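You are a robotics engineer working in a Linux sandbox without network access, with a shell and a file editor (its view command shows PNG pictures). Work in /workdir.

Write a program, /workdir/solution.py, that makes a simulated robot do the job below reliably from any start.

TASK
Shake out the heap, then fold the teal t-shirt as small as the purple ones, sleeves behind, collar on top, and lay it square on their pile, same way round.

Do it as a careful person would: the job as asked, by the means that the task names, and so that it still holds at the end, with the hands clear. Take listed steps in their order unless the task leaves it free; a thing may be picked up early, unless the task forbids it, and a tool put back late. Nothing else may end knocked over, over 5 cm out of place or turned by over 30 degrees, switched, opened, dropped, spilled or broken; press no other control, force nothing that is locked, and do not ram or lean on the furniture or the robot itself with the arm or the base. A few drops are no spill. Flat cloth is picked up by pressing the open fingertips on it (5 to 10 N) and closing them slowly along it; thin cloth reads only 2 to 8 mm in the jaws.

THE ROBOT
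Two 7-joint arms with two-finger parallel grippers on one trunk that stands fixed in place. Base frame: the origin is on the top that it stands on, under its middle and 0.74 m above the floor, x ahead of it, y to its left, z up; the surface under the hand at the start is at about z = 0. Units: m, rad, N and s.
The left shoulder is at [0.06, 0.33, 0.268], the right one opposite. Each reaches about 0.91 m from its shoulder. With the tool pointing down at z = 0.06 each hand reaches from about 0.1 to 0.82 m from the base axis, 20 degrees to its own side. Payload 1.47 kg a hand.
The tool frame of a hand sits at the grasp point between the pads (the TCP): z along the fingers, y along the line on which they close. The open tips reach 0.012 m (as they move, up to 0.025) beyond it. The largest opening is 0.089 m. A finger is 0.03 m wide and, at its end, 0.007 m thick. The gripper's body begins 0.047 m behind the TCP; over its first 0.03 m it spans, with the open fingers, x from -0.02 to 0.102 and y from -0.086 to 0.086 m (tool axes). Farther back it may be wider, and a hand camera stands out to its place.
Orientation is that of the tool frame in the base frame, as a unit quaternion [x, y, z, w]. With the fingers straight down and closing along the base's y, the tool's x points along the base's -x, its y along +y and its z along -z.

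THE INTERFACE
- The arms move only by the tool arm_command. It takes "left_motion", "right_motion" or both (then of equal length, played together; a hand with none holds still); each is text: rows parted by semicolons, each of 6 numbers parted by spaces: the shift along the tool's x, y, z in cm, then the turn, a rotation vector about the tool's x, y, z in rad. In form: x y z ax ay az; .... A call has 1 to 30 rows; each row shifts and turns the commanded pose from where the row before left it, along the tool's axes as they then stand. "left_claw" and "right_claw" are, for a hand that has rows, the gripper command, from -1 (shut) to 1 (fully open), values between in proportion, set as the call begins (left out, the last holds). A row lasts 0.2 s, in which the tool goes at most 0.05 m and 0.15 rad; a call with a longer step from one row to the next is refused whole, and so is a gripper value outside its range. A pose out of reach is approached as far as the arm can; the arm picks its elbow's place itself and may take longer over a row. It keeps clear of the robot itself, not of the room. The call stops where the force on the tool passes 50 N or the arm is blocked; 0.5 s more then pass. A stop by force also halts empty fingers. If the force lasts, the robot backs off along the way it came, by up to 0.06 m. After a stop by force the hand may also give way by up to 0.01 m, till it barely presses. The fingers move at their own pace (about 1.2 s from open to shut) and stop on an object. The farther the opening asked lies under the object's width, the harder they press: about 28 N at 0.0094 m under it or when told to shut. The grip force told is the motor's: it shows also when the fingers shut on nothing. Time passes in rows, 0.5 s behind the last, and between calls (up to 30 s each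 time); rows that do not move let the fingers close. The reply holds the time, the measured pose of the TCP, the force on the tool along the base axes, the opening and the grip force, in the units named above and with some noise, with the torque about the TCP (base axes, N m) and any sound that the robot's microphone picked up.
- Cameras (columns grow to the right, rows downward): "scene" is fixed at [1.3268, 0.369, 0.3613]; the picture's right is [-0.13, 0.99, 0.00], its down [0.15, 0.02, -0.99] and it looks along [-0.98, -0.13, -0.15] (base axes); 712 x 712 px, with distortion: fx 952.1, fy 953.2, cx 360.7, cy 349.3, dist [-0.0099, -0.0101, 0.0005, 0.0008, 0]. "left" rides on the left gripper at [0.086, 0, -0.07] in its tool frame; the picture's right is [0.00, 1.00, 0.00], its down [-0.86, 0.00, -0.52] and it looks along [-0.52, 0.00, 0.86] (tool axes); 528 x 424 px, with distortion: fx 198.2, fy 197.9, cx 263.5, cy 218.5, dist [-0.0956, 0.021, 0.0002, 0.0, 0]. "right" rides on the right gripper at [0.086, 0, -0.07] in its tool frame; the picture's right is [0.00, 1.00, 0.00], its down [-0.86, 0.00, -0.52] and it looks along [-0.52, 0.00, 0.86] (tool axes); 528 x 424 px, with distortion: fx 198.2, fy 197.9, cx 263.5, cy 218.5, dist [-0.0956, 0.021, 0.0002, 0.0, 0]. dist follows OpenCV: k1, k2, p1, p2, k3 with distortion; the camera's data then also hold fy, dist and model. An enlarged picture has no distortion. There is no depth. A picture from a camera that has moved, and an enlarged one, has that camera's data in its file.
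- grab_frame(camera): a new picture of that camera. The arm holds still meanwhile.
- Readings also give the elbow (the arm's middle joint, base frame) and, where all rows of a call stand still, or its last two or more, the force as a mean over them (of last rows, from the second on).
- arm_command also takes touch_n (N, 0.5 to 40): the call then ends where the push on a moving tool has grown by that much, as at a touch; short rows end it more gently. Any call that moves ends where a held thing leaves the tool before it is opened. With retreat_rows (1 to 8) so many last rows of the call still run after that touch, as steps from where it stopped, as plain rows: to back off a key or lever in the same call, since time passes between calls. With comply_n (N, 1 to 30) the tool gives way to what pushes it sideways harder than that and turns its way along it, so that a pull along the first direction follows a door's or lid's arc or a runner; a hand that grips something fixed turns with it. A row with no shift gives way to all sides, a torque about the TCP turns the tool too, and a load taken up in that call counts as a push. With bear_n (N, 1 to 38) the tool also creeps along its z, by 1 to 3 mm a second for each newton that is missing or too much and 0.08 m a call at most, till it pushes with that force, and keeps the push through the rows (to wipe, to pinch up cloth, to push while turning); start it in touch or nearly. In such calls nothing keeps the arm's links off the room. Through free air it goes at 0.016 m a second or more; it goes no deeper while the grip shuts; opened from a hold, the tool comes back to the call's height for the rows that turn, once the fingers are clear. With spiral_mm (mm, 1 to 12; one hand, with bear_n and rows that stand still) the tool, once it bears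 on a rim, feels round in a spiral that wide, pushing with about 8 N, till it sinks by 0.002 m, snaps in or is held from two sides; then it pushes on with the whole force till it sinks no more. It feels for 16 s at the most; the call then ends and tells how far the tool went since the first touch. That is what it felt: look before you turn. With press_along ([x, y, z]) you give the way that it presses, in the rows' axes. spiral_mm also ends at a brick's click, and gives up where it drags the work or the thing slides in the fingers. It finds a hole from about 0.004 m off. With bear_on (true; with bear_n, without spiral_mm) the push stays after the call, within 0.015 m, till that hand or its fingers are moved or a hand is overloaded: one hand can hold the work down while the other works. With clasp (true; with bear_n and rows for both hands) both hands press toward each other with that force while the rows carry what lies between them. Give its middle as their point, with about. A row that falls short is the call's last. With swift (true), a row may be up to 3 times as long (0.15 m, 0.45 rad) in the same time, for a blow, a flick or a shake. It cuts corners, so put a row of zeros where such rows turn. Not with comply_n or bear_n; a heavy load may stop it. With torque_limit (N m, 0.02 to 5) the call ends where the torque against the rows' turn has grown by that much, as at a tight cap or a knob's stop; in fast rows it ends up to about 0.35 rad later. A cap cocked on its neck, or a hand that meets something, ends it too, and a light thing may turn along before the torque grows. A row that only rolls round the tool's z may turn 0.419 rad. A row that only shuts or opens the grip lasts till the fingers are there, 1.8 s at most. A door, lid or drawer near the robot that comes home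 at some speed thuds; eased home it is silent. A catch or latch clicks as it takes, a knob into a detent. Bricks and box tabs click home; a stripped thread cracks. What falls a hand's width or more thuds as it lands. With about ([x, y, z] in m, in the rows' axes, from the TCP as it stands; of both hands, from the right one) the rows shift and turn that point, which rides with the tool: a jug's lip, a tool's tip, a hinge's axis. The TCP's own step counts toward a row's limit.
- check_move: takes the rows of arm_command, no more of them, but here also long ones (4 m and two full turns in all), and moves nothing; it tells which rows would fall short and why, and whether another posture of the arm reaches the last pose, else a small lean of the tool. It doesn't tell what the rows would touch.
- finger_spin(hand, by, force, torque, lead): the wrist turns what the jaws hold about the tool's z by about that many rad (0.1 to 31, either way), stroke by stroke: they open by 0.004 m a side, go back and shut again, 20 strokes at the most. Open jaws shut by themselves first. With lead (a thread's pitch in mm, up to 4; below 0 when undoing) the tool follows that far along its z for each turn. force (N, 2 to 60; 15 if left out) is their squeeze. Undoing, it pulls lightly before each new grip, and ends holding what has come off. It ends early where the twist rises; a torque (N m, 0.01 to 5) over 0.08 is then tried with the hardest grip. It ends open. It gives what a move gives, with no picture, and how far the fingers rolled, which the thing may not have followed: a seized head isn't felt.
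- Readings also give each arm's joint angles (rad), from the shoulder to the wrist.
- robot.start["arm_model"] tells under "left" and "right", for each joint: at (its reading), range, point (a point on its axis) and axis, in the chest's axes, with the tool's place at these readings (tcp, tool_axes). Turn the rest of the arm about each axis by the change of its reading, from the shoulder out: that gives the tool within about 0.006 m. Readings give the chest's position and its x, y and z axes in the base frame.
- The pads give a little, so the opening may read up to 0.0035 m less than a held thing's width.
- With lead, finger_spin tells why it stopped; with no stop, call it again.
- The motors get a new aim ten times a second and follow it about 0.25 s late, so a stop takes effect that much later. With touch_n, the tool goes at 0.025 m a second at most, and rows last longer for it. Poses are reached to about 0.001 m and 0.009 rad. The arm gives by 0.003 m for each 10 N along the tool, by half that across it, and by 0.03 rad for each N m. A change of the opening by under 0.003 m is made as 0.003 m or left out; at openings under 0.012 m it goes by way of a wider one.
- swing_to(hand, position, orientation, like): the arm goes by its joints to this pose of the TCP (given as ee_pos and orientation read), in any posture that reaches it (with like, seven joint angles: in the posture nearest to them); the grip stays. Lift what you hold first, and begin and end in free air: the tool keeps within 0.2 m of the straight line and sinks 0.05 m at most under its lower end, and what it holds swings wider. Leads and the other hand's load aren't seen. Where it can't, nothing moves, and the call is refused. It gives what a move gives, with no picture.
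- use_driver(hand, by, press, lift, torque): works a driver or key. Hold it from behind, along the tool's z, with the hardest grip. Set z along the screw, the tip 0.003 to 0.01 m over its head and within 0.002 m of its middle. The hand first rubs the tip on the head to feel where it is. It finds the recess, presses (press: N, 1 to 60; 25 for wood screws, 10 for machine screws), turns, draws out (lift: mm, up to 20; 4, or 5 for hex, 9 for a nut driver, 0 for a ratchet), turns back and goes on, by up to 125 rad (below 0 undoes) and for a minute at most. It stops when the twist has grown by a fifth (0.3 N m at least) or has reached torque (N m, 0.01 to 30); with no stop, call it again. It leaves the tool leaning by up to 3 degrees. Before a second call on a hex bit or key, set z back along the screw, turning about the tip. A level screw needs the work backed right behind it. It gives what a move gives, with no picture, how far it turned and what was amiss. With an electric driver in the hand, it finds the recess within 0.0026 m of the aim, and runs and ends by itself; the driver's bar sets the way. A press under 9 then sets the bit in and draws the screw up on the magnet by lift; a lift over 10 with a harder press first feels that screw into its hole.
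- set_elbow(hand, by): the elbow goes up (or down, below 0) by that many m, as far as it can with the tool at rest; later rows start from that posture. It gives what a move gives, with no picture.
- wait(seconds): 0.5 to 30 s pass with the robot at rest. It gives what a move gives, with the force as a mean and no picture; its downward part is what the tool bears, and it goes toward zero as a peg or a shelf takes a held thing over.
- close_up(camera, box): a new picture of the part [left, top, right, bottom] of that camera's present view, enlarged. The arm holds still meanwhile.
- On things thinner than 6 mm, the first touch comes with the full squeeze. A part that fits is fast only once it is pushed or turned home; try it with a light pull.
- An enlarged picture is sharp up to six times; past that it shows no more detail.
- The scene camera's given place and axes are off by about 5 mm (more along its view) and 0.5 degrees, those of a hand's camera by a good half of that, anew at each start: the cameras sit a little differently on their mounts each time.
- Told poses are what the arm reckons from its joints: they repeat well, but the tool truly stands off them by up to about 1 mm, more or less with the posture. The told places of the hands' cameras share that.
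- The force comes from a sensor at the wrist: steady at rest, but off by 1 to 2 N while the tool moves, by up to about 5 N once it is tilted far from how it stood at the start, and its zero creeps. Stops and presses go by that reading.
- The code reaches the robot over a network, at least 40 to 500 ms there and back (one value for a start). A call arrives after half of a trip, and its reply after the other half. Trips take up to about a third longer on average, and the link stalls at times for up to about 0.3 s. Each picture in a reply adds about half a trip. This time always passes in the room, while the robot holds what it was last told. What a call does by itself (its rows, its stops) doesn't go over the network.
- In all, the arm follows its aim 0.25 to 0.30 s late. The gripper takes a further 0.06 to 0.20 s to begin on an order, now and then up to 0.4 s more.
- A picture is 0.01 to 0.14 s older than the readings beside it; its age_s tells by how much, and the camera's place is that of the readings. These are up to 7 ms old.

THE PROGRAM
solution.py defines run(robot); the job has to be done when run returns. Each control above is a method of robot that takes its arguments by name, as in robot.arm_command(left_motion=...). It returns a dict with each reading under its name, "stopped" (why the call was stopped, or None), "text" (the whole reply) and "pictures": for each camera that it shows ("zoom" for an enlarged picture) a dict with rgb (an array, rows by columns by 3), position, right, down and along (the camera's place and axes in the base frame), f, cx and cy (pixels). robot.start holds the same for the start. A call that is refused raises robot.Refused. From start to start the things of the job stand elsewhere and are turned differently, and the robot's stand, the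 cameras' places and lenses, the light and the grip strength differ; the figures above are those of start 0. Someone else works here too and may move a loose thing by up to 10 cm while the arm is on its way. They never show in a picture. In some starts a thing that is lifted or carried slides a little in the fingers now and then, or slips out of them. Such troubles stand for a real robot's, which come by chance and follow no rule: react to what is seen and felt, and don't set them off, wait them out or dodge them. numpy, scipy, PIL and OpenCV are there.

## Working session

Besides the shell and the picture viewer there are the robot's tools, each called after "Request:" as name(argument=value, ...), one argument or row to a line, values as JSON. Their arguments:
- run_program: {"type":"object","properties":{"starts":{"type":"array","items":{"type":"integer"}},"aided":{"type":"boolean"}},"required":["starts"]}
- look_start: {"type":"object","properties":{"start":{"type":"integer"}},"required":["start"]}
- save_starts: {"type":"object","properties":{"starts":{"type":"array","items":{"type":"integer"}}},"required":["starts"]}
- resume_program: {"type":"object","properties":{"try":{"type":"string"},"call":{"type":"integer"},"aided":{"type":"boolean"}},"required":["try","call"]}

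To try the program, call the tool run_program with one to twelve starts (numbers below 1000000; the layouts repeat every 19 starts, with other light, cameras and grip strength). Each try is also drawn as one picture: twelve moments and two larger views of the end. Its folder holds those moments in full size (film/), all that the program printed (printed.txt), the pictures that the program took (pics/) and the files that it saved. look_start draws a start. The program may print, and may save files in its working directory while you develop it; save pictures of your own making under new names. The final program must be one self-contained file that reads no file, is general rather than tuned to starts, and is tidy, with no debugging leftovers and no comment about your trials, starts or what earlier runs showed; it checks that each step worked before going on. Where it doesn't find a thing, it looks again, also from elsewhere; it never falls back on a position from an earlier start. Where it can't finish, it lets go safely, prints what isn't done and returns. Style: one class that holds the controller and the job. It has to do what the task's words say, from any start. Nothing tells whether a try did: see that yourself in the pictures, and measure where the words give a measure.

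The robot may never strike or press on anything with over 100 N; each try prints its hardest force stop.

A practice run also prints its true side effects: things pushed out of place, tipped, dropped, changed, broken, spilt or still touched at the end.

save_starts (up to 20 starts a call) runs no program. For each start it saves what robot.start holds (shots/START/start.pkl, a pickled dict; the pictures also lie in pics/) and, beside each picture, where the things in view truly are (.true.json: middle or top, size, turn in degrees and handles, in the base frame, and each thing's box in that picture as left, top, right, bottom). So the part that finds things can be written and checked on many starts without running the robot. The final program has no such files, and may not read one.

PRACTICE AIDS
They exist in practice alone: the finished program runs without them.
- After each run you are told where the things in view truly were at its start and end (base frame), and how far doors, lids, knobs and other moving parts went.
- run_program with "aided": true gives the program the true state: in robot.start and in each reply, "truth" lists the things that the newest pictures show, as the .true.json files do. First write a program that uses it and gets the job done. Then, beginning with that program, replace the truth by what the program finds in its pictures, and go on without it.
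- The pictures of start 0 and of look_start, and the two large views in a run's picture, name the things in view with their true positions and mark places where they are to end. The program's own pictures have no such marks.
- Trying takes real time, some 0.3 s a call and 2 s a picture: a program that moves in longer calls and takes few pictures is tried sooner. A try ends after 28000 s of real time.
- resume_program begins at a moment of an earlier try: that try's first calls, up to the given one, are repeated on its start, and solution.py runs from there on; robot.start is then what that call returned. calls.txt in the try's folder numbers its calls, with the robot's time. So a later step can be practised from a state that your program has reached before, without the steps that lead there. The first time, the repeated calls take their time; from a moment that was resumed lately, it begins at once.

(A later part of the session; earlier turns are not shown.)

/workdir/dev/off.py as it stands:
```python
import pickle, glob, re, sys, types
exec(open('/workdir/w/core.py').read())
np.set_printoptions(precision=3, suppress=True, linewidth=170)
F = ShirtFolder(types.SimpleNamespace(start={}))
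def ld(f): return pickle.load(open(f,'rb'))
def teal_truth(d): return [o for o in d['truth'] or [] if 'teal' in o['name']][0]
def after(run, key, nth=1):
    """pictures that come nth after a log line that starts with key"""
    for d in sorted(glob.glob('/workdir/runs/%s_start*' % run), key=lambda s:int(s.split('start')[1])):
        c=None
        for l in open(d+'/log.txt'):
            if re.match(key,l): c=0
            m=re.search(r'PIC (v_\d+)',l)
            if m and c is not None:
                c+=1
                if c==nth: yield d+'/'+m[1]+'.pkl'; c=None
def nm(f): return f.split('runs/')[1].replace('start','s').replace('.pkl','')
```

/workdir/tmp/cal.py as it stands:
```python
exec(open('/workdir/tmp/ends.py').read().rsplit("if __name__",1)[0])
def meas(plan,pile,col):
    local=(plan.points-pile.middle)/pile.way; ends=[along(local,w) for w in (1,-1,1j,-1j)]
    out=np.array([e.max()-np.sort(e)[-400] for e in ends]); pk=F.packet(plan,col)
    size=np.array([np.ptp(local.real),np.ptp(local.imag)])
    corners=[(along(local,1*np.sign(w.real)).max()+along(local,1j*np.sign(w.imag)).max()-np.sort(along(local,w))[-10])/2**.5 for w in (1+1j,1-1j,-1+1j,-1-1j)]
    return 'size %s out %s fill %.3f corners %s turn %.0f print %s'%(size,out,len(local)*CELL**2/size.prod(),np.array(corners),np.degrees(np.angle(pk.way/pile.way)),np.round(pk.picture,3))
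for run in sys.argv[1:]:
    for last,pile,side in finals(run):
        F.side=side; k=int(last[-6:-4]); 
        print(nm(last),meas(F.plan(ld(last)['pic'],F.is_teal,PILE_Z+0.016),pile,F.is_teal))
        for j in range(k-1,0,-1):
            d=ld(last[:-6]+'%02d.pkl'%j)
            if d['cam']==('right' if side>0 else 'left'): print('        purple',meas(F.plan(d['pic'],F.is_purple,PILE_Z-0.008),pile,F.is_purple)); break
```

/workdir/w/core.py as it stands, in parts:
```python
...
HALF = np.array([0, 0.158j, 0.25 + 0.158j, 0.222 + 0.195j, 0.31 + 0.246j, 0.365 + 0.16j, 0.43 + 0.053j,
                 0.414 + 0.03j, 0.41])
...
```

Request:
run_program(
  starts=[26,42,43,47,49,50,51,52,54,169,188,207],
)

```text
start 26: the program ran to its end; ended at 10 s after 4 calls; force stops 0; side effects: none; picture: runs/035_start26/film.png
truly, at the start (base frame, m): teal painting t-shirt middle [0.0, 0.171, 0.032], its own corners (two of the hem, then the upper outer ends) [[-0.016, 0.209, 0.001], [0.022, 0.173, 0.001], [0.088, 0.095, 0.003], [-0.072, 0.154, 0.001]], the middle of its top edge [0.027, 0.148, 0.05], 20% lying open; folded purple t-shirt middle [0.266, -0.035, 0.04], turned 127.0 degrees; folded purple t-shirt middle [0.256, -0.04, 0.019], turned 124.0 degrees; t-shirt board middle [0.265, -0.042, 0.005], turned 126.0 degrees
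truly, at the end (base frame, m): teal painting t-shirt middle [0.0, 0.171, 0.032], its own corners (two of the hem, then the upper outer ends) [[-0.016, 0.209, 0.001], [0.022, 0.173, 0.001], [0.088, 0.095, 0.003], [-0.072, 0.154, 0.001]], the middle of its top edge [0.027, 0.148, 0.05], 20% lying open; folded purple t-shirt middle [0.266, -0.035, 0.04], turned 127.0 degrees; folded purple t-shirt middle [0.256, -0.04, 0.019], turned 124.0 degrees; t-shirt board middle [0.265, -0.042, 0.005], turned 126.0 degrees
Not done: the teal t-shirt is not folded, as there is no room ahead to spread it.

start 42: the program ran to its end; ended at 377 s after 202 calls; force stops 0; side effects: none; picture: runs/035_start42/film.png
truly, at the start (base frame, m): teal painting t-shirt middle [0.329, 0.399, 0.032], its own corners (two of the hem, then the upper outer ends) [[0.314, 0.361, 0.001], [0.312, 0.413, 0.001], [0.32, 0.515, 0.003], [0.391, 0.36, 0.001]], the middle of its top edge [0.326, 0.434, 0.05], 19% lying open; folded purple t-shirt middle [0.342, 0.052, 0.04], turned 110.0 degrees; folded purple t-shirt middle [0.334, 0.043, 0.019], turned 108.0 degrees; t-shirt board middle [0.339, 0.046, 0.005], turned 109.0 degrees
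truly, at the end (base frame, m): teal painting t-shirt middle [0.352, 0.06, 0.065], its own corners (two of the hem, then the upper outer ends) [[0.275, 0.042, 0.065], [0.274, 0.054, 0.06], [0.356, 0.1, 0.067], [0.312, 0.075, 0.081]], the middle of its top edge [0.237, 0.031, 0.052], 27% lying open; folded purple t-shirt middle [0.342, 0.052, 0.04], turned 110.0 degrees; folded purple t-shirt middle [0.334, 0.043, 0.019], turned 108.0 degrees; t-shirt board middle [0.339, 0.046, 0.005], turned 109.0 degrees; yellow duster middle [0.132, 0.924, 0.02], its own corners [[0.075, 0.893, 0.001], [0.036, 0.97, 0.001], [0.129, 0.898, 0.047], [0.19, 0.85, 0.001]], 21% lying open

start 43: the program ran to its end; ended at 616 s after 303 calls; force stops 0; side effects: none; picture: runs/035_start43/film.png
truly, at the start (base frame, m): teal painting t-shirt middle [0.321, 0.421, 0.032], its own corners (two of the hem, then the upper outer ends) [[0.336, 0.459, 0.001], [0.338, 0.407, 0.001], [0.33, 0.305, 0.003], [0.259, 0.46, 0.001]], the middle of its top edge [0.324, 0.386, 0.05], 20% lying open; folded purple t-shirt middle [0.314, 0.029, 0.04], turned 68.0 degrees; folded purple t-shirt middle [0.305, 0.024, 0.019], turned 65.0 degrees; t-shirt board middle [0.308, 0.026, 0.005], turned 67.0 degrees
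truly, at the end (base frame, m): teal painting t-shirt middle [0.301, 0.436, 0.005], its own corners (two of the hem, then the upper outer ends) [[0.039, 0.528, 0.01], [0.357, 0.558, 0.001], [0.57, 0.479, 0.008], [0.143, 0.265, 0.02]], the middle of its top edge [0.396, 0.312, 0.002], 79% lying open; yellow duster middle [0.132, 0.924, 0.02], its own corners [[0.075, 0.893, 0.001], [0.036, 0.97, 0.001], [0.129, 0.898, 0.047], [0.19, 0.85, 0.001]], 21% lying open; folded purple t-shirt middle [0.314, 0.029, 0.04], turned 68.0 degrees; folded purple t-shirt middle [0.305, 0.024, 0.019], turned 65.0 degrees
Not done: the teal t-shirt is not folded and laid on the pile.

start 47: the program ran to its end; ended at 408 s after 194 calls; force stops 0; side effects: none; picture: runs/035_start47/film.png
truly, at the start (base frame, m): teal painting t-shirt middle [0.321, 0.421, 0.032], its own corners (two of the hem, then the upper outer ends) [[0.336, 0.459, 0.001], [0.338, 0.407, 0.001], [0.33, 0.305, 0.003], [0.259, 0.46, 0.001]], the middle of its top edge [0.324, 0.386, 0.05], 20% lying open; folded purple t-shirt middle [0.351, 0.041, 0.04], turned 104.0 degrees; folded purple t-shirt middle [0.341, 0.028, 0.019], turned 101.0 degrees; t-shirt board middle [0.347, 0.035, 0.005], turned 102.0 degrees
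truly, at the end (base frame, m): teal painting t-shirt middle [0.351, 0.043, 0.065], its own corners (two of the hem, then the upper outer ends) [[0.265, 0.009, 0.053], [0.295, 0.042, 0.072], [0.304, 0.101, 0.059], [0.357, 0.038, 0.055]], the middle of its top edge [0.238, 0.005, 0.048], 28% lying open; folded purple t-shirt middle [0.351, 0.041, 0.04], turned 104.0 degrees; folded purple t-shirt middle [0.341, 0.028, 0.019], turned 101.0 degrees; t-shirt board middle [0.347, 0.035, 0.005], turned 102.0 degrees; yellow duster middle [0.132, 0.924, 0.02], its own corners [[0.075, 0.893, 0.001], [0.036, 0.97, 0.001], [0.129, 0.898, 0.047], [0.19, 0.85, 0.001]], 21% lying open

start 49: the program ran to its end; ended at 327 s after 158 calls; force stops 0; side effects: none; picture: runs/035_start49/film.png
truly, at the start (base frame, m): teal painting t-shirt middle [0.329, 0.399, 0.032], its own corners (two of the hem, then the upper outer ends) [[0.314, 0.361, 0.001], [0.312, 0.413, 0.001], [0.32, 0.515, 0.003], [0.391, 0.36, 0.001]], the middle of its top edge [0.326, 0.434, 0.05], 19% lying open; folded purple t-shirt middle [0.329, 0.006, 0.04], turned 97.0 degrees; folded purple t-shirt middle [0.317, -0.003, 0.019], turned 94.0 degrees; t-shirt board middle [0.324, 0.001, 0.005], turned 95.0 degrees
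truly, at the end (base frame, m): teal painting t-shirt middle [0.333, 0.003, 0.063], its own corners (two of the hem, then the upper outer ends) [[0.262, -0.02, 0.065], [0.248, 0.004, 0.06], [0.303, 0.045, 0.059], [0.3, 0.045, 0.076]], the middle of its top edge [0.216, -0.013, 0.05], 27% lying open; folded purple t-shirt middle [0.329, 0.006, 0.04], turned 97.0 degrees; folded purple t-shirt middle [0.317, -0.003, 0.019], turned 94.0 degrees; t-shirt board middle [0.324, 0.001, 0.005], turned 95.0 degrees; yellow duster middle [0.132, 0.924, 0.02], its own corners [[0.075, 0.893, 0.001], [0.036, 0.97, 0.001], [0.129, 0.898, 0.047], [0.19, 0.85, 0.001]], 21% lying open

start 50: the program ran to its end; ended at 307 s after 159 calls; force stops 0; side effects: none; picture: runs/035_start50/film.png
truly, at the start (base frame, m): teal painting t-shirt middle [0.326, 0.416, 0.032], its own corners (two of the hem, then the upper outer ends) [[0.259, 0.417, 0.002], [0.313, 0.42, 0.001], [0.369, 0.322, 0.001], [0.268, 0.497, 0.001]], the middle of its top edge [0.421, 0.394, 0.002], 21% lying open; folded purple t-shirt middle [0.365, 0.035, 0.04], turned 81.0 degrees; folded purple t-shirt middle [0.355, 0.038, 0.019], turned 79.0 degrees; t-shirt board middle [0.359, 0.031, 0.005], turned 80.0 degrees
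truly, at the end (base frame, m): teal painting t-shirt middle [0.37, 0.03, 0.066], its own corners (two of the hem, then the upper outer ends) [[0.26, -0.011, 0.059], [0.29, 0.049, 0.066], [0.356, 0.117, 0.057], [0.356, 0.048, 0.078]], the middle of its top edge [0.259, 0.033, 0.052], 27% lying open; folded purple t-shirt middle [0.365, 0.035, 0.04], turned 81.0 degrees; folded purple t-shirt middle [0.355, 0.038, 0.019], turned 79.0 degrees; t-shirt board middle [0.359, 0.031, 0.005], turned 80.0 degrees; yellow duster middle [0.132, 0.924, 0.02], its own corners [[0.075, 0.893, 0.001], [0.036, 0.97, 0.001], [0.128, 0.898, 0.047], [0.19, 0.85, 0.001]], 21% lying open

start 51: the program ran to its end; ended at 876 s after 421 calls; force stops 0; side effects: none; picture: runs/035_start51/film.png
truly, at the start (base frame, m): teal painting t-shirt middle [0.329, 0.399, 0.032], its own corners (two of the hem, then the upper outer ends) [[0.314, 0.361, 0.001], [0.312, 0.413, 0.001], [0.32, 0.515, 0.003], [0.391, 0.36, 0.001]], the middle of its top edge [0.326, 0.434, 0.05], 19% lying open; folded purple t-shirt middle [0.347, 0.094, 0.04], turned 110.0 degrees; folded purple t-shirt middle [0.339, 0.085, 0.019], turned 107.0 degrees; t-shirt board middle [0.344, 0.088, 0.005], turned 109.0 degrees
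truly, at the end (base frame, m): teal painting t-shirt middle [0.365, 0.098, 0.062], its own corners (two of the hem, then the upper outer ends) [[0.269, 0.069, 0.057], [0.283, 0.137, 0.059], [0.279, 0.14, 0.06], [0.344, 0.103, 0.058]], the middle of its top edge [0.265, 0.028, 0.062], 31% lying open; folded purple t-shirt middle [0.347, 0.094, 0.04], turned 110.0 degrees; folded purple t-shirt middle [0.339, 0.085, 0.019], turned 107.0 degrees; yellow duster middle [0.132, 0.924, 0.02], its own corners [[0.075, 0.893, 0.001], [0.036, 0.97, 0.001], [0.128, 0.898, 0.047], [0.19, 0.85, 0.001]], 21% lying open; t-shirt board middle [0.344, 0.088, 0.005], turned 109.0 degrees

start 52: the program ran to its end; ended at 629 s after 338 calls; force stops 0; side effects: none; picture: runs/035_start52/film.png
truly, at the start (base frame, m): teal painting t-shirt middle [0.329, 0.399, 0.032], its own corners (two of the hem, then the upper outer ends) [[0.314, 0.361, 0.001], [0.312, 0.413, 0.001], [0.32, 0.515, 0.003], [0.391, 0.36, 0.001]], the middle of its top edge [0.326, 0.434, 0.05], 19% lying open; folded purple t-shirt middle [0.33, 0.035, 0.04], turned 110.0 degrees; folded purple t-shirt middle [0.322, 0.026, 0.019], turned 108.0 degrees; t-shirt board middle [0.327, 0.029, 0.005], turned 109.0 degrees
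truly, at the end (base frame, m): teal painting t-shirt middle [0.237, 0.488, 0.009], its own corners (two of the hem, then the upper outer ends) [[0.344, 0.52, 0.004], [0.274, 0.347, 0.046], [0.455, 0.451, 0.006], [0.054, 0.669, 0.014]], the middle of its top edge [0.271, 0.634, 0.002], 55% lying open; folded purple t-shirt middle [0.33, 0.036, 0.04], turned 110.0 degrees; folded purple t-shirt middle [0.322, 0.027, 0.019], turned 108.0 degrees; t-shirt board middle [0.327, 0.029, 0.005], turned 109.0 degrees; yellow duster middle [0.132, 0.924, 0.02], its own corners [[0.075, 0.893, 0.001], [0.036, 0.97, 0.001], [0.129, 0.898, 0.047], [0.19, 0.85, 0.001]], 21% lying open
Not done: the teal t-shirt is not folded and laid on the pile.

start 54: the program ran to its end; ended at 427 s after 203 calls; force stops 0; side effects: none; picture: runs/035_start54/film.png
truly, at the start (base frame, m): teal painting t-shirt middle [0.329, 0.399, 0.032], its own corners (two of the hem, then the upper outer ends) [[0.314, 0.361, 0.001], [0.312, 0.413, 0.001], [0.32, 0.515, 0.003], [0.391, 0.36, 0.001]], the middle of its top edge [0.326, 0.434, 0.05], 19% lying open; folded purple t-shirt middle [0.304, -0.042, 0.04], turned 80.0 degrees; folded purple t-shirt middle [0.294, -0.04, 0.019], turned 77.0 degrees; t-shirt board middle [0.298, -0.046, 0.005], turned 79.0 degrees
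truly, at the end (base frame, m): teal painting t-shirt middle [0.312, -0.045, 0.064], its own corners (two of the hem, then the upper outer ends) [[0.253, -0.021, 0.059], [0.276, -0.018, 0.059], [0.24, 0.019, 0.052], [0.319, -0.035, 0.063]], the middle of its top edge [0.182, -0.04, 0.047], 30% lying open; folded purple t-shirt middle [0.304, -0.042, 0.04], turned 80.0 degrees; folded purple t-shirt middle [0.294, -0.04, 0.019], turned 77.0 degrees; t-shirt board middle [0.298, -0.046, 0.005], turned 79.0 degrees

start 169: the program ran to its end; ended at 630 s after 311 calls; force stops 0; side effects: none; picture: runs/035_start169/film.png
truly, at the start (base frame, m): teal painting t-shirt middle [0.171, -0.199, 0.032], its own corners (two of the hem, then the upper outer ends) [[0.186, -0.161, 0.001], [0.188, -0.213, 0.001], [0.18, -0.315, 0.003], [0.109, -0.16, 0.001]], the middle of its top edge [0.174, -0.234, 0.05], 19% lying open; yellow duster middle [0.368, -0.724, 0.02], its own corners [[0.425, -0.693, 0.001], [0.464, -0.77, 0.001], [0.372, -0.698, 0.047], [0.31, -0.65, 0.001]], 21% lying open; folded purple t-shirt middle [0.209, 0.077, 0.04], turned -87.0 degrees; folded purple t-shirt middle [0.22, 0.083, 0.019], turned -89.0 degrees; t-shirt board middle [0.214, 0.082, 0.005], turned -88.0 degrees
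truly, at the end (base frame, m): teal painting t-shirt middle [0.443, -0.386, 0.015], its own corners (two of the hem, then the upper outer ends) [[0.363, -0.163, 0.002], [0.412, -0.288, 0.006], [0.542, -0.544, 0.041], [0.408, -0.377, 0.001]], the middle of its top edge [0.503, -0.557, 0.002], 41% lying open; yellow duster middle [0.368, -0.724, 0.02], its own corners [[0.425, -0.693, 0.001], [0.464, -0.77, 0.001], [0.372, -0.698, 0.047], [0.31, -0.65, 0.001]], 21% lying open; folded purple t-shirt middle [0.209, 0.077, 0.04], turned -87.0 degrees; folded purple t-shirt middle [0.22, 0.083, 0.019], turned -89.0 degrees; t-shirt board middle [0.214, 0.082, 0.005], turned -88.0 degrees
Not done: the teal t-shirt is not folded and laid on the pile.

start 188: the program ran to its end; ended at 604 s after 309 calls; force stops 0; side effects: none; picture: runs/035_start188/film.png
truly, at the start (base frame, m): teal painting t-shirt middle [0.171, -0.199, 0.032], its own corners (two of the hem, then the upper outer ends) [[0.186, -0.161, 0.001], [0.188, -0.213, 0.001], [0.18, -0.315, 0.003], [0.109, -0.16, 0.001]], the middle of its top edge [0.174, -0.234, 0.05], 19% lying open; folded purple t-shirt middle [0.209, 0.077, 0.04], turned -87.0 degrees; folded purple t-shirt middle [0.22, 0.083, 0.019], turned -89.0 degrees; t-shirt board middle [0.214, 0.082, 0.005], turned -88.0 degrees; yellow duster middle [0.368, -0.724, 0.02], its own corners [[0.426, -0.692, 0.001], [0.465, -0.77, 0.001], [0.372, -0.698, 0.047], [0.31, -0.65, 0.001]], 21% lying open
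truly, at the end (base frame, m): teal painting t-shirt middle [0.454, -0.399, 0.016], its own corners (two of the hem, then the upper outer ends) [[0.308, -0.251, 0.003], [0.415, -0.29, 0.014], [0.5, -0.491, 0.001], [0.541, -0.48, 0.054]], the middle of its top edge [0.535, -0.499, 0.022], 40% lying open; yellow duster middle [0.368, -0.724, 0.02], its own corners [[0.426, -0.692, 0.001], [0.465, -0.77, 0.001], [0.372, -0.698, 0.047], [0.31, -0.65, 0.001]], 21% lying open; folded purple t-shirt middle [0.209, 0.077, 0.04], turned -87.0 degrees
Not done: the teal t-shirt is not folded and laid on the pile.

start 207: the program ran to its end; ended at 617 s after 443 calls; force stops 0; side effects: paint tee is still touched; picture: runs/035_start207/film.png
truly, at the start (base frame, m): teal painting t-shirt middle [0.171, -0.199, 0.032], its own corners (two of the hem, then the upper outer ends) [[0.186, -0.161, 0.001], [0.188, -0.213, 0.001], [0.18, -0.315, 0.003], [0.109, -0.16, 0.001]], the middle of its top edge [0.174, -0.234, 0.05], 19% lying open; yellow duster middle [0.368, -0.724, 0.02], its own corners [[0.425, -0.693, 0.001], [0.464, -0.77, 0.001], [0.372, -0.698, 0.047], [0.31, -0.65, 0.001]], 21% lying open; folded purple t-shirt middle [0.209, 0.077, 0.04], turned -87.0 degrees; folded purple t-shirt middle [0.22, 0.083, 0.019], turned -89.0 degrees; t-shirt board middle [0.214, 0.082, 0.005], turned -88.0 degrees
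truly, at the end (base frame, m): teal painting t-shirt middle [0.166, -0.266, 0.027], its own corners (two of the hem, then the upper outer ends) [[0.181, -0.241, 0.002], [0.187, -0.28, 0.001], [0.17, -0.392, 0.006], [0.108, -0.202, 0.001]], the middle of its top edge [0.174, -0.305, 0.041], 20% lying open; yellow duster middle [0.368, -0.724, 0.02], its own corners [[0.425, -0.693, 0.001], [0.464, -0.77, 0.001], [0.372, -0.698, 0.047], [0.31, -0.65, 0.001]], 21% lying open; folded purple t-shirt middle [0.209, 0.077, 0.04], turned -87.0 degrees; folded purple t-shirt middle [0.22, 0.083, 0.019], turned -89.0 degrees; t-shirt board middle [0.214, 0.082, 0.005], turned -88.0 degrees
Not done: the teal t-shirt is not folded and laid on the pile.
```

```bash
cd /workdir; cat > w/lg2.sh <<'EOF'
#!/bin/bash
/workdir/w/lg.sh "$@" | sed 's/lies on a pile that has shifted/shift/; s/lies off the pile.s edges/edges/; s/is not of the pile.s size/size/; s/has cloth sticking out/out/; s/is not square/sq/; s/does not have its collar in its place/collar/; s/FOLD_FIRST_SIDE/F1/g; s/FOLD_SECOND_SIDE n[-0-9.]* n[-0-9.]*/F2/g; s/FOLD_IN_HALF/HALF/g; s/LAY_ON_PILE/LAY/g' | grep -v '^ \* pile.*[0-9]$' | cut -c1-1500
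EOF
chmod +x w/lg2.sh; w/lg2.sh 035; python3 tmp/ends.py 035; python3 tmp/cal.py 035 | grep -v purple
```

```text
=== 035_start26: t=9.8/10 elbow -0.06 | v01#3
=== 035_start42: t=376.5/1820 elbow -0.10 | v01#3 | v02#6 | v03#9 DRAG | v04#22 SPREAD | v05#45 c(-12 0.95) SPREAD | v06#64 c(-150 0.93) SPREAD F1 | v07#82 o(-65 0.87) S(-59 0.98 -65 0.87 ROLL) p0.004 SPREAD | v08#101 S(-76 0.95 -95 1.00 ROLL) n-0.068 n-0.108 SPREAD | v09#119 S(-84 0.88 -72 1.00 flat) n-0.051 n-0.127 SPREAD | v10#138 S(-54 0.98 -48 1.00 flat) n-0.097 n-0.081 F2 | v11#150 | v12#161 o(-52 0.92) HALF LAY | v13#178 | v14#182 | v15#200 
   = flaws {shift:0.000 edges:0.415 size:0.279 out:0.702 sq:0.679 collar:0.311}
=== 035_start43: t=616.0/2755 elbow -0.06 | v01#3 | v02#6 | v03#9 DRAG | v04#22 SPREAD | v05#40 c(82 0.82) DRAG | v06#53 SPREAD | v07#71 c(-167 0.82) DRAG | v08#84 SPREAD | v09#102 c(155 0.89) DRAG | v10#115 SPREAD | v11#133 c(70 0.95) DRAG | v12#146 SPREAD | v13#164 c(-149 0.96) SPREAD F1 | v14#182 o(-69 0.87) S(-63 0.90 -69 0.87 ROLL) p0.000 SPREAD | v15#201 S(-79 0.98 -87 1.00 ROLL) n-0.079 n-0.116 SPREAD !the fingers did not catch the cloth RECOVER | v16#229 c(-77 0.91) DRAG | v17#242 SPREAD | v18#260 c(2 0.95) SPREAD | v19#278 c(-145 0.92) SPREAD F1 | v20#296 o(-68 0.81) o(-68 0.81) o(-67 0.81) !the shirt does not lie open RECOVER
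=== 035_start47: t=407.5/1997 elbow -0.11 | v01#3 | v02#6 | v03#9 DRAG | v04#22 SPREAD | v05#40 c(81 0.81) DRAG | v06#53 SPREAD | v07#71 c(-144 0.91) SPREAD F1 | v08#89 o(-65 0.80) S(-61 0.95 -65 0.80 ROLL) p0.000 SPREAD | v09#108 S(-79 0.98 -80 0.93 flat) n-0.081 n-0.139 SPREAD | v10#127 S(-57 0.98 -51 0.93 flat) n-0.085 n-0.073 F2 | v11#138 | v12#149 o(-54 0.88) HALF LAY | v13#171 | v14#175 | v15#192 
   = flaws {shift:0.000 edges:0.491 size:0.242 out:0.796 sq:0.747 collar:0.150}
=== 035_start49: t=327.0/1664 elbow -0.10 | v01#3 | v02#6 | v03#9 DRAG | v04#22 SPREAD | v05#40 c(-13 0.90) SPREAD | v06#58 c(-148 0.94) SPREAD F1 | v07#76 S(-64 0.98 -51 1.00 flat) p0.005 SPREAD | v08#95 S(-57 0.98 -45 1.00 flat) n-0.087 n-0.065 F2 | v09#106 | v10#117 o(-49 0.93) HALF LAY | v11#134 | v12#138 | v13#156 
   = flaws {shift:0.000 edges:0.488 size:0.628 out:0.626 sq:0.698 collar:0.408}
=== 035_start50: t=306.5/1569 elbow -0.13 | v01#3 | v02#6 | v03#9 DRAG | v04#22 SPREAD | v05#40 c(-157 0.93) SPREAD F1 | v06#59 S(-67 0.90 -57 1.00 flat) p0.000 SPREAD | v07#77 S(-88 0.93 -78 1.00 flat) n-0.044 n-0.139 SPREAD | v08#96 S(-59 0.93 -48 1.00 flat) n-0.086 n-0.067 F2 | v09#107 | v10#118 o(-50 0.82) HALF LAY | v11#135 | v12#139 | v13#157 
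   = flaws {shift:0.000 edges:0.618 size:0.787 out:0.806 sq:0.761 collar:0.350}
=== 035_start51: t=875.9/3680 elbow -0.09 | v01#3 | v02#6 | v03#8 | v04#11 DRAG | v05#24 SPREAD !the fingers did not catch the cloth RECOVER | v06#52 DRAG | v07#65 SPREAD | v08#94 c(-7 0.86) SPREAD | v09#113 c(-150 0.94) SPREAD F1 | v10#131 S(-61 0.98 -50 1.00 flat) p0.004 SPREAD !stopped in row 17 (left hand): the held thing left the tool; the comma RECOVER | v11#152 c(-71 0.91) DRAG | v12#165 SPREAD | v13#183 c(147 0.90) DRAG | v14#196 SPREAD | v15#219 c(-12 0.94) SPREAD | v16#237 c(-149 0.94) SPREAD F1 | v17#255 S(-70 0.90 -67 1.00 ROLL) p0.004 SPREAD | v18#273 S(-86 0.95 -78 1.00 flat) n-0.057 n-0.135 SPREAD | v19#291 S(-88 0.93 -78 1.00 flat) n-0.041 n-0.128 SPREAD | v20#315 S(-58 0.95 -43 1.00 flat) n-0.092 n-0.056 SPREAD | v21#334 S(-79 0.98 -70 1.00 flat) n-0.078 n-0.131 SPREAD | v22#359 S(-59 0.98 -48 1.00 flat) n-0.074 n-0.073 F2 | v23#370 | v24#381 o(-53 0.97) HALF LAY | v25#398 | v26#402 | v27#419 
   = flaws {shift:0.000 edges:0.620 size:0.954 out:0.761 sq:0.895 collar:0.748}
=== 035_start52: t=629.4/3009 elbow -0.09 | v01#3 | v02#6 | v03#9 DRAG !the fingers did not catch the cloth RECOVER | v04#33 DRAG | v05#46 SPREAD | v06#64 c(-22 0.85) DRAG | v07#88 SPREAD | v08#106 c(68 0.93) DRAG | v09#119 SPREAD | v10#137 c(-150 0.96) SPREAD F1 | v11#155 S(-70 0.90 -56 1.00 flat) p0.000 SPREAD | v12#174 S(-83 0.88 -74 1.00 flat) n-0.059 n-0.137 SPREAD | v13#193 S(-60 0.98 -49 1.00 flat) n-0.073 n-0.071 F2 | v14#204 | v15#216 o(-54 0.89) HALF LAY | v16#233 | v17#237 | v18#255 
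   = flaws {shift:0.000 edges:0.847 size:0.545 out:0.984 sq:0.830 collar:0.473}
 * pile [(0.327,0.031) (0.940,0.342) (0.228,0.188) (0.054,-0.005)] 1 0.5490000000000002 | v19#256 | v20#260 TAKE_OFF_PILE | v21#263 | v22#278 DRAG | v23#291 SPREAD | v24#309 c(147 0.93) DRAG | v25#322 SPREAD
=== 035_start54: t=426.4/2061 elbow -0.09 | v01#3 | v02#6 | v03#8 | v04#11 DRAG | v05#24 SPREAD | v06#42 c(-13 0.84) DRAG | v07#55 SPREAD | v08#73 c(146 0.90) DRAG | v09#86 SPREAD | v10#104 c(-150 0.95) SPREAD F1 | v11#122 S(-68 0.95 -55 1.00 flat) p0.004 SPREAD | v12#141 S(-61 1.00 -49 1.00 flat) n-0.066 n-0.070 F2 | v13#152 | v14#163 o(-54 0.89) HALF LAY | v15#180 | v16#184 | v17#201 
   = flaws {shift:0.000 edges:0.379 size:0.250 out:0.874 sq:0.891 collar:0.260}
=== 035_start169: t=629.9/2624 elbow -0.11 | v01#3 | v02#6 | v03#8 | v04#11 TAKE_OFF_PILE | v05#14 !the fingers did not catch the cloth RECOVER | v06#60 TAKE_OFF_PILE | v07#64 | v08#97 DRAG | v09#110 DRAG | v10#123 SPREAD | v11#141 DRAG | v12#154 SPREAD | v13#172 DRAG | v14#186 SPREAD | v15#204 DRAG | v16#218 SPREAD | v17#237 DRAG | v18#250 SPREAD | v19#268 c(-85 0.81) DRAG | v20#282 SPREAD | v21#300 c(-85 0.82) DRAG
=== 035_start188: t=603.8/2720 elbow -0.12 | v01#3 | v02#6 | v03#8 | v04#11 DRAG | v05#24 DRAG | v06#37 SPREAD | v07#55 c(-134 0.89) SPREAD F1 | v08#73 o(-84 0.67) S(-86 0.93 -84 0.67 ROLL) p0.004 SPREAD | v09#96 o(-91 0.81) o(-91 0.81) o(-91 0.81) S(-91 0.81 -110 0.93 ROLL) n-0.031 n-0.107 SPREAD | v10#120 o(-95 0.63) o(-95 0.63) o(-95 0.63) !the shirt does not lie open RECOVER | v11#129 c(91 0.88) DRAG | v12#142 SPREAD | v13#160 c(-84 0.81) DRAG | v14#173 SPREAD | v15#191 c(93 0.82) DRAG | v16#204 SPREAD | v17#233 c(-126 0.85) SPREAD | v18#252 c(-130 0.89) SPREAD F1 | v19#270 o(-93 0.73) S(-85 0.90 -93 0.73 ROLL)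 p0.004 SPREAD | v20#289 o(-99 0.66) o(-99 0.66) o(-99 0.66) !the shirt does not lie open RECOVER | v21#298 c(91 0.89) DRAG
=== 035_start207: t=616.7/3253 elbow -0.09 | v01#3 | v02#6 | v03#8 | v04#11 TAKE_OFF_PILE | v05#14 !the fingers did not catch the cloth RECOVER | v06#60 TAKE_OFF_PILE | v07#64 !the fingers did not catch the cloth RECOVER | v08#110 TAKE_OFF_PILE | v09#114 REF REF REF !it found no way there; nothing moved RECOVER | v10#126 TAKE_OFF_PILE | v11#130 REF REF REF !it found no way there; nothing moved RECOVER | v12#142 TAKE_OFF_PILE | v13#146 REF REF REF !it found no way there; nothing moved RECOVER | v14#158 TAKE_OFF_PILE | v15#162 REF REF REF !it found no way there; nothing moved RECOVER | v16#174 TAKE_OFF_PILE | v17#178 REF REF REF !it found no way there; nothing moved RECOVER | v18#190 TAKE_OFF_PILE | v19#194 REF REF REF !it found no way there; nothing moved RECOVER | v20#206 TAKE_OFF_PILE | v21#210 REF REF REF !it found no way there; nothing moved RECOVER | v22#222 TAKE_OFF_PILE | v23#226 REF REF REF !it found no way there; nothing moved RECOVER | v24#238 TAKE_OFF_PILE | v25#242 REF REF REF !it found no way there; nothing moved RECOVER | v26#254 TAKE_OFF_PILE | v27#258 !the fingers did not catch the cloth RECOVER | v28#304 TAKE_OFF_PILE | v29#308 REF REF REF !it found no way there; nothing moved RECOVER | v30#320 TAKE_OFF_PILE | v31#324 REF REF REF !it found no way there; nothing moved RECOVER | v32#336 TAKE_OFF_PILE | v33#340 REF REF REF !it found no way there; nothing moved RECOVER | v34#352 TAKE_OFF_PILE | v35#356 REF REF REF !it found no way there; nothing moved RECOVER | v3
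035_s42/v_15 size [0.219 0.18 ] out [0.015 0.017 0.013 0.011] fill 0.894 corners [0.016 0.019 0.014 0.024] turn -3 print (0.046+0.002j)
035_s47/v_15 size [0.224 0.185] out [0.013 0.02  0.01  0.013] fill 0.902 corners [0.013 0.017 0.014 0.026] turn -0 print (0.046-0.001j)
035_s49/v_13 size [0.213 0.18 ] out [0.01  0.016 0.009 0.013] fill 0.934 corners [0.009 0.008 0.013 0.025] turn -1 print (0.043+0.008j)
035_s50/v_13 size [0.213 0.192] out [0.011 0.02  0.01  0.014] fill 0.905 corners [0.013 0.017 0.016 0.027] turn 3 print (0.045-0.003j)
035_s51/v_27 size [0.224 0.21 ] out [0.017 0.018 0.016 0.015] fill 0.849 corners [0.022 0.018 0.028 0.032] turn -4 print (0.056-0.015j)
035_s52/v_18 size [0.232 0.176] out [0.012 0.025 0.01  0.012] fill 0.892 corners [0.015 0.012 0.014 0.029] turn 1 print (0.044-0.009j)
035_s54/v_17 size [0.233 0.191] out [0.014 0.022 0.013 0.013] fill 0.869 corners [0.016 0.014 0.018 0.032] turn -3 print (0.048+0.001j)
```

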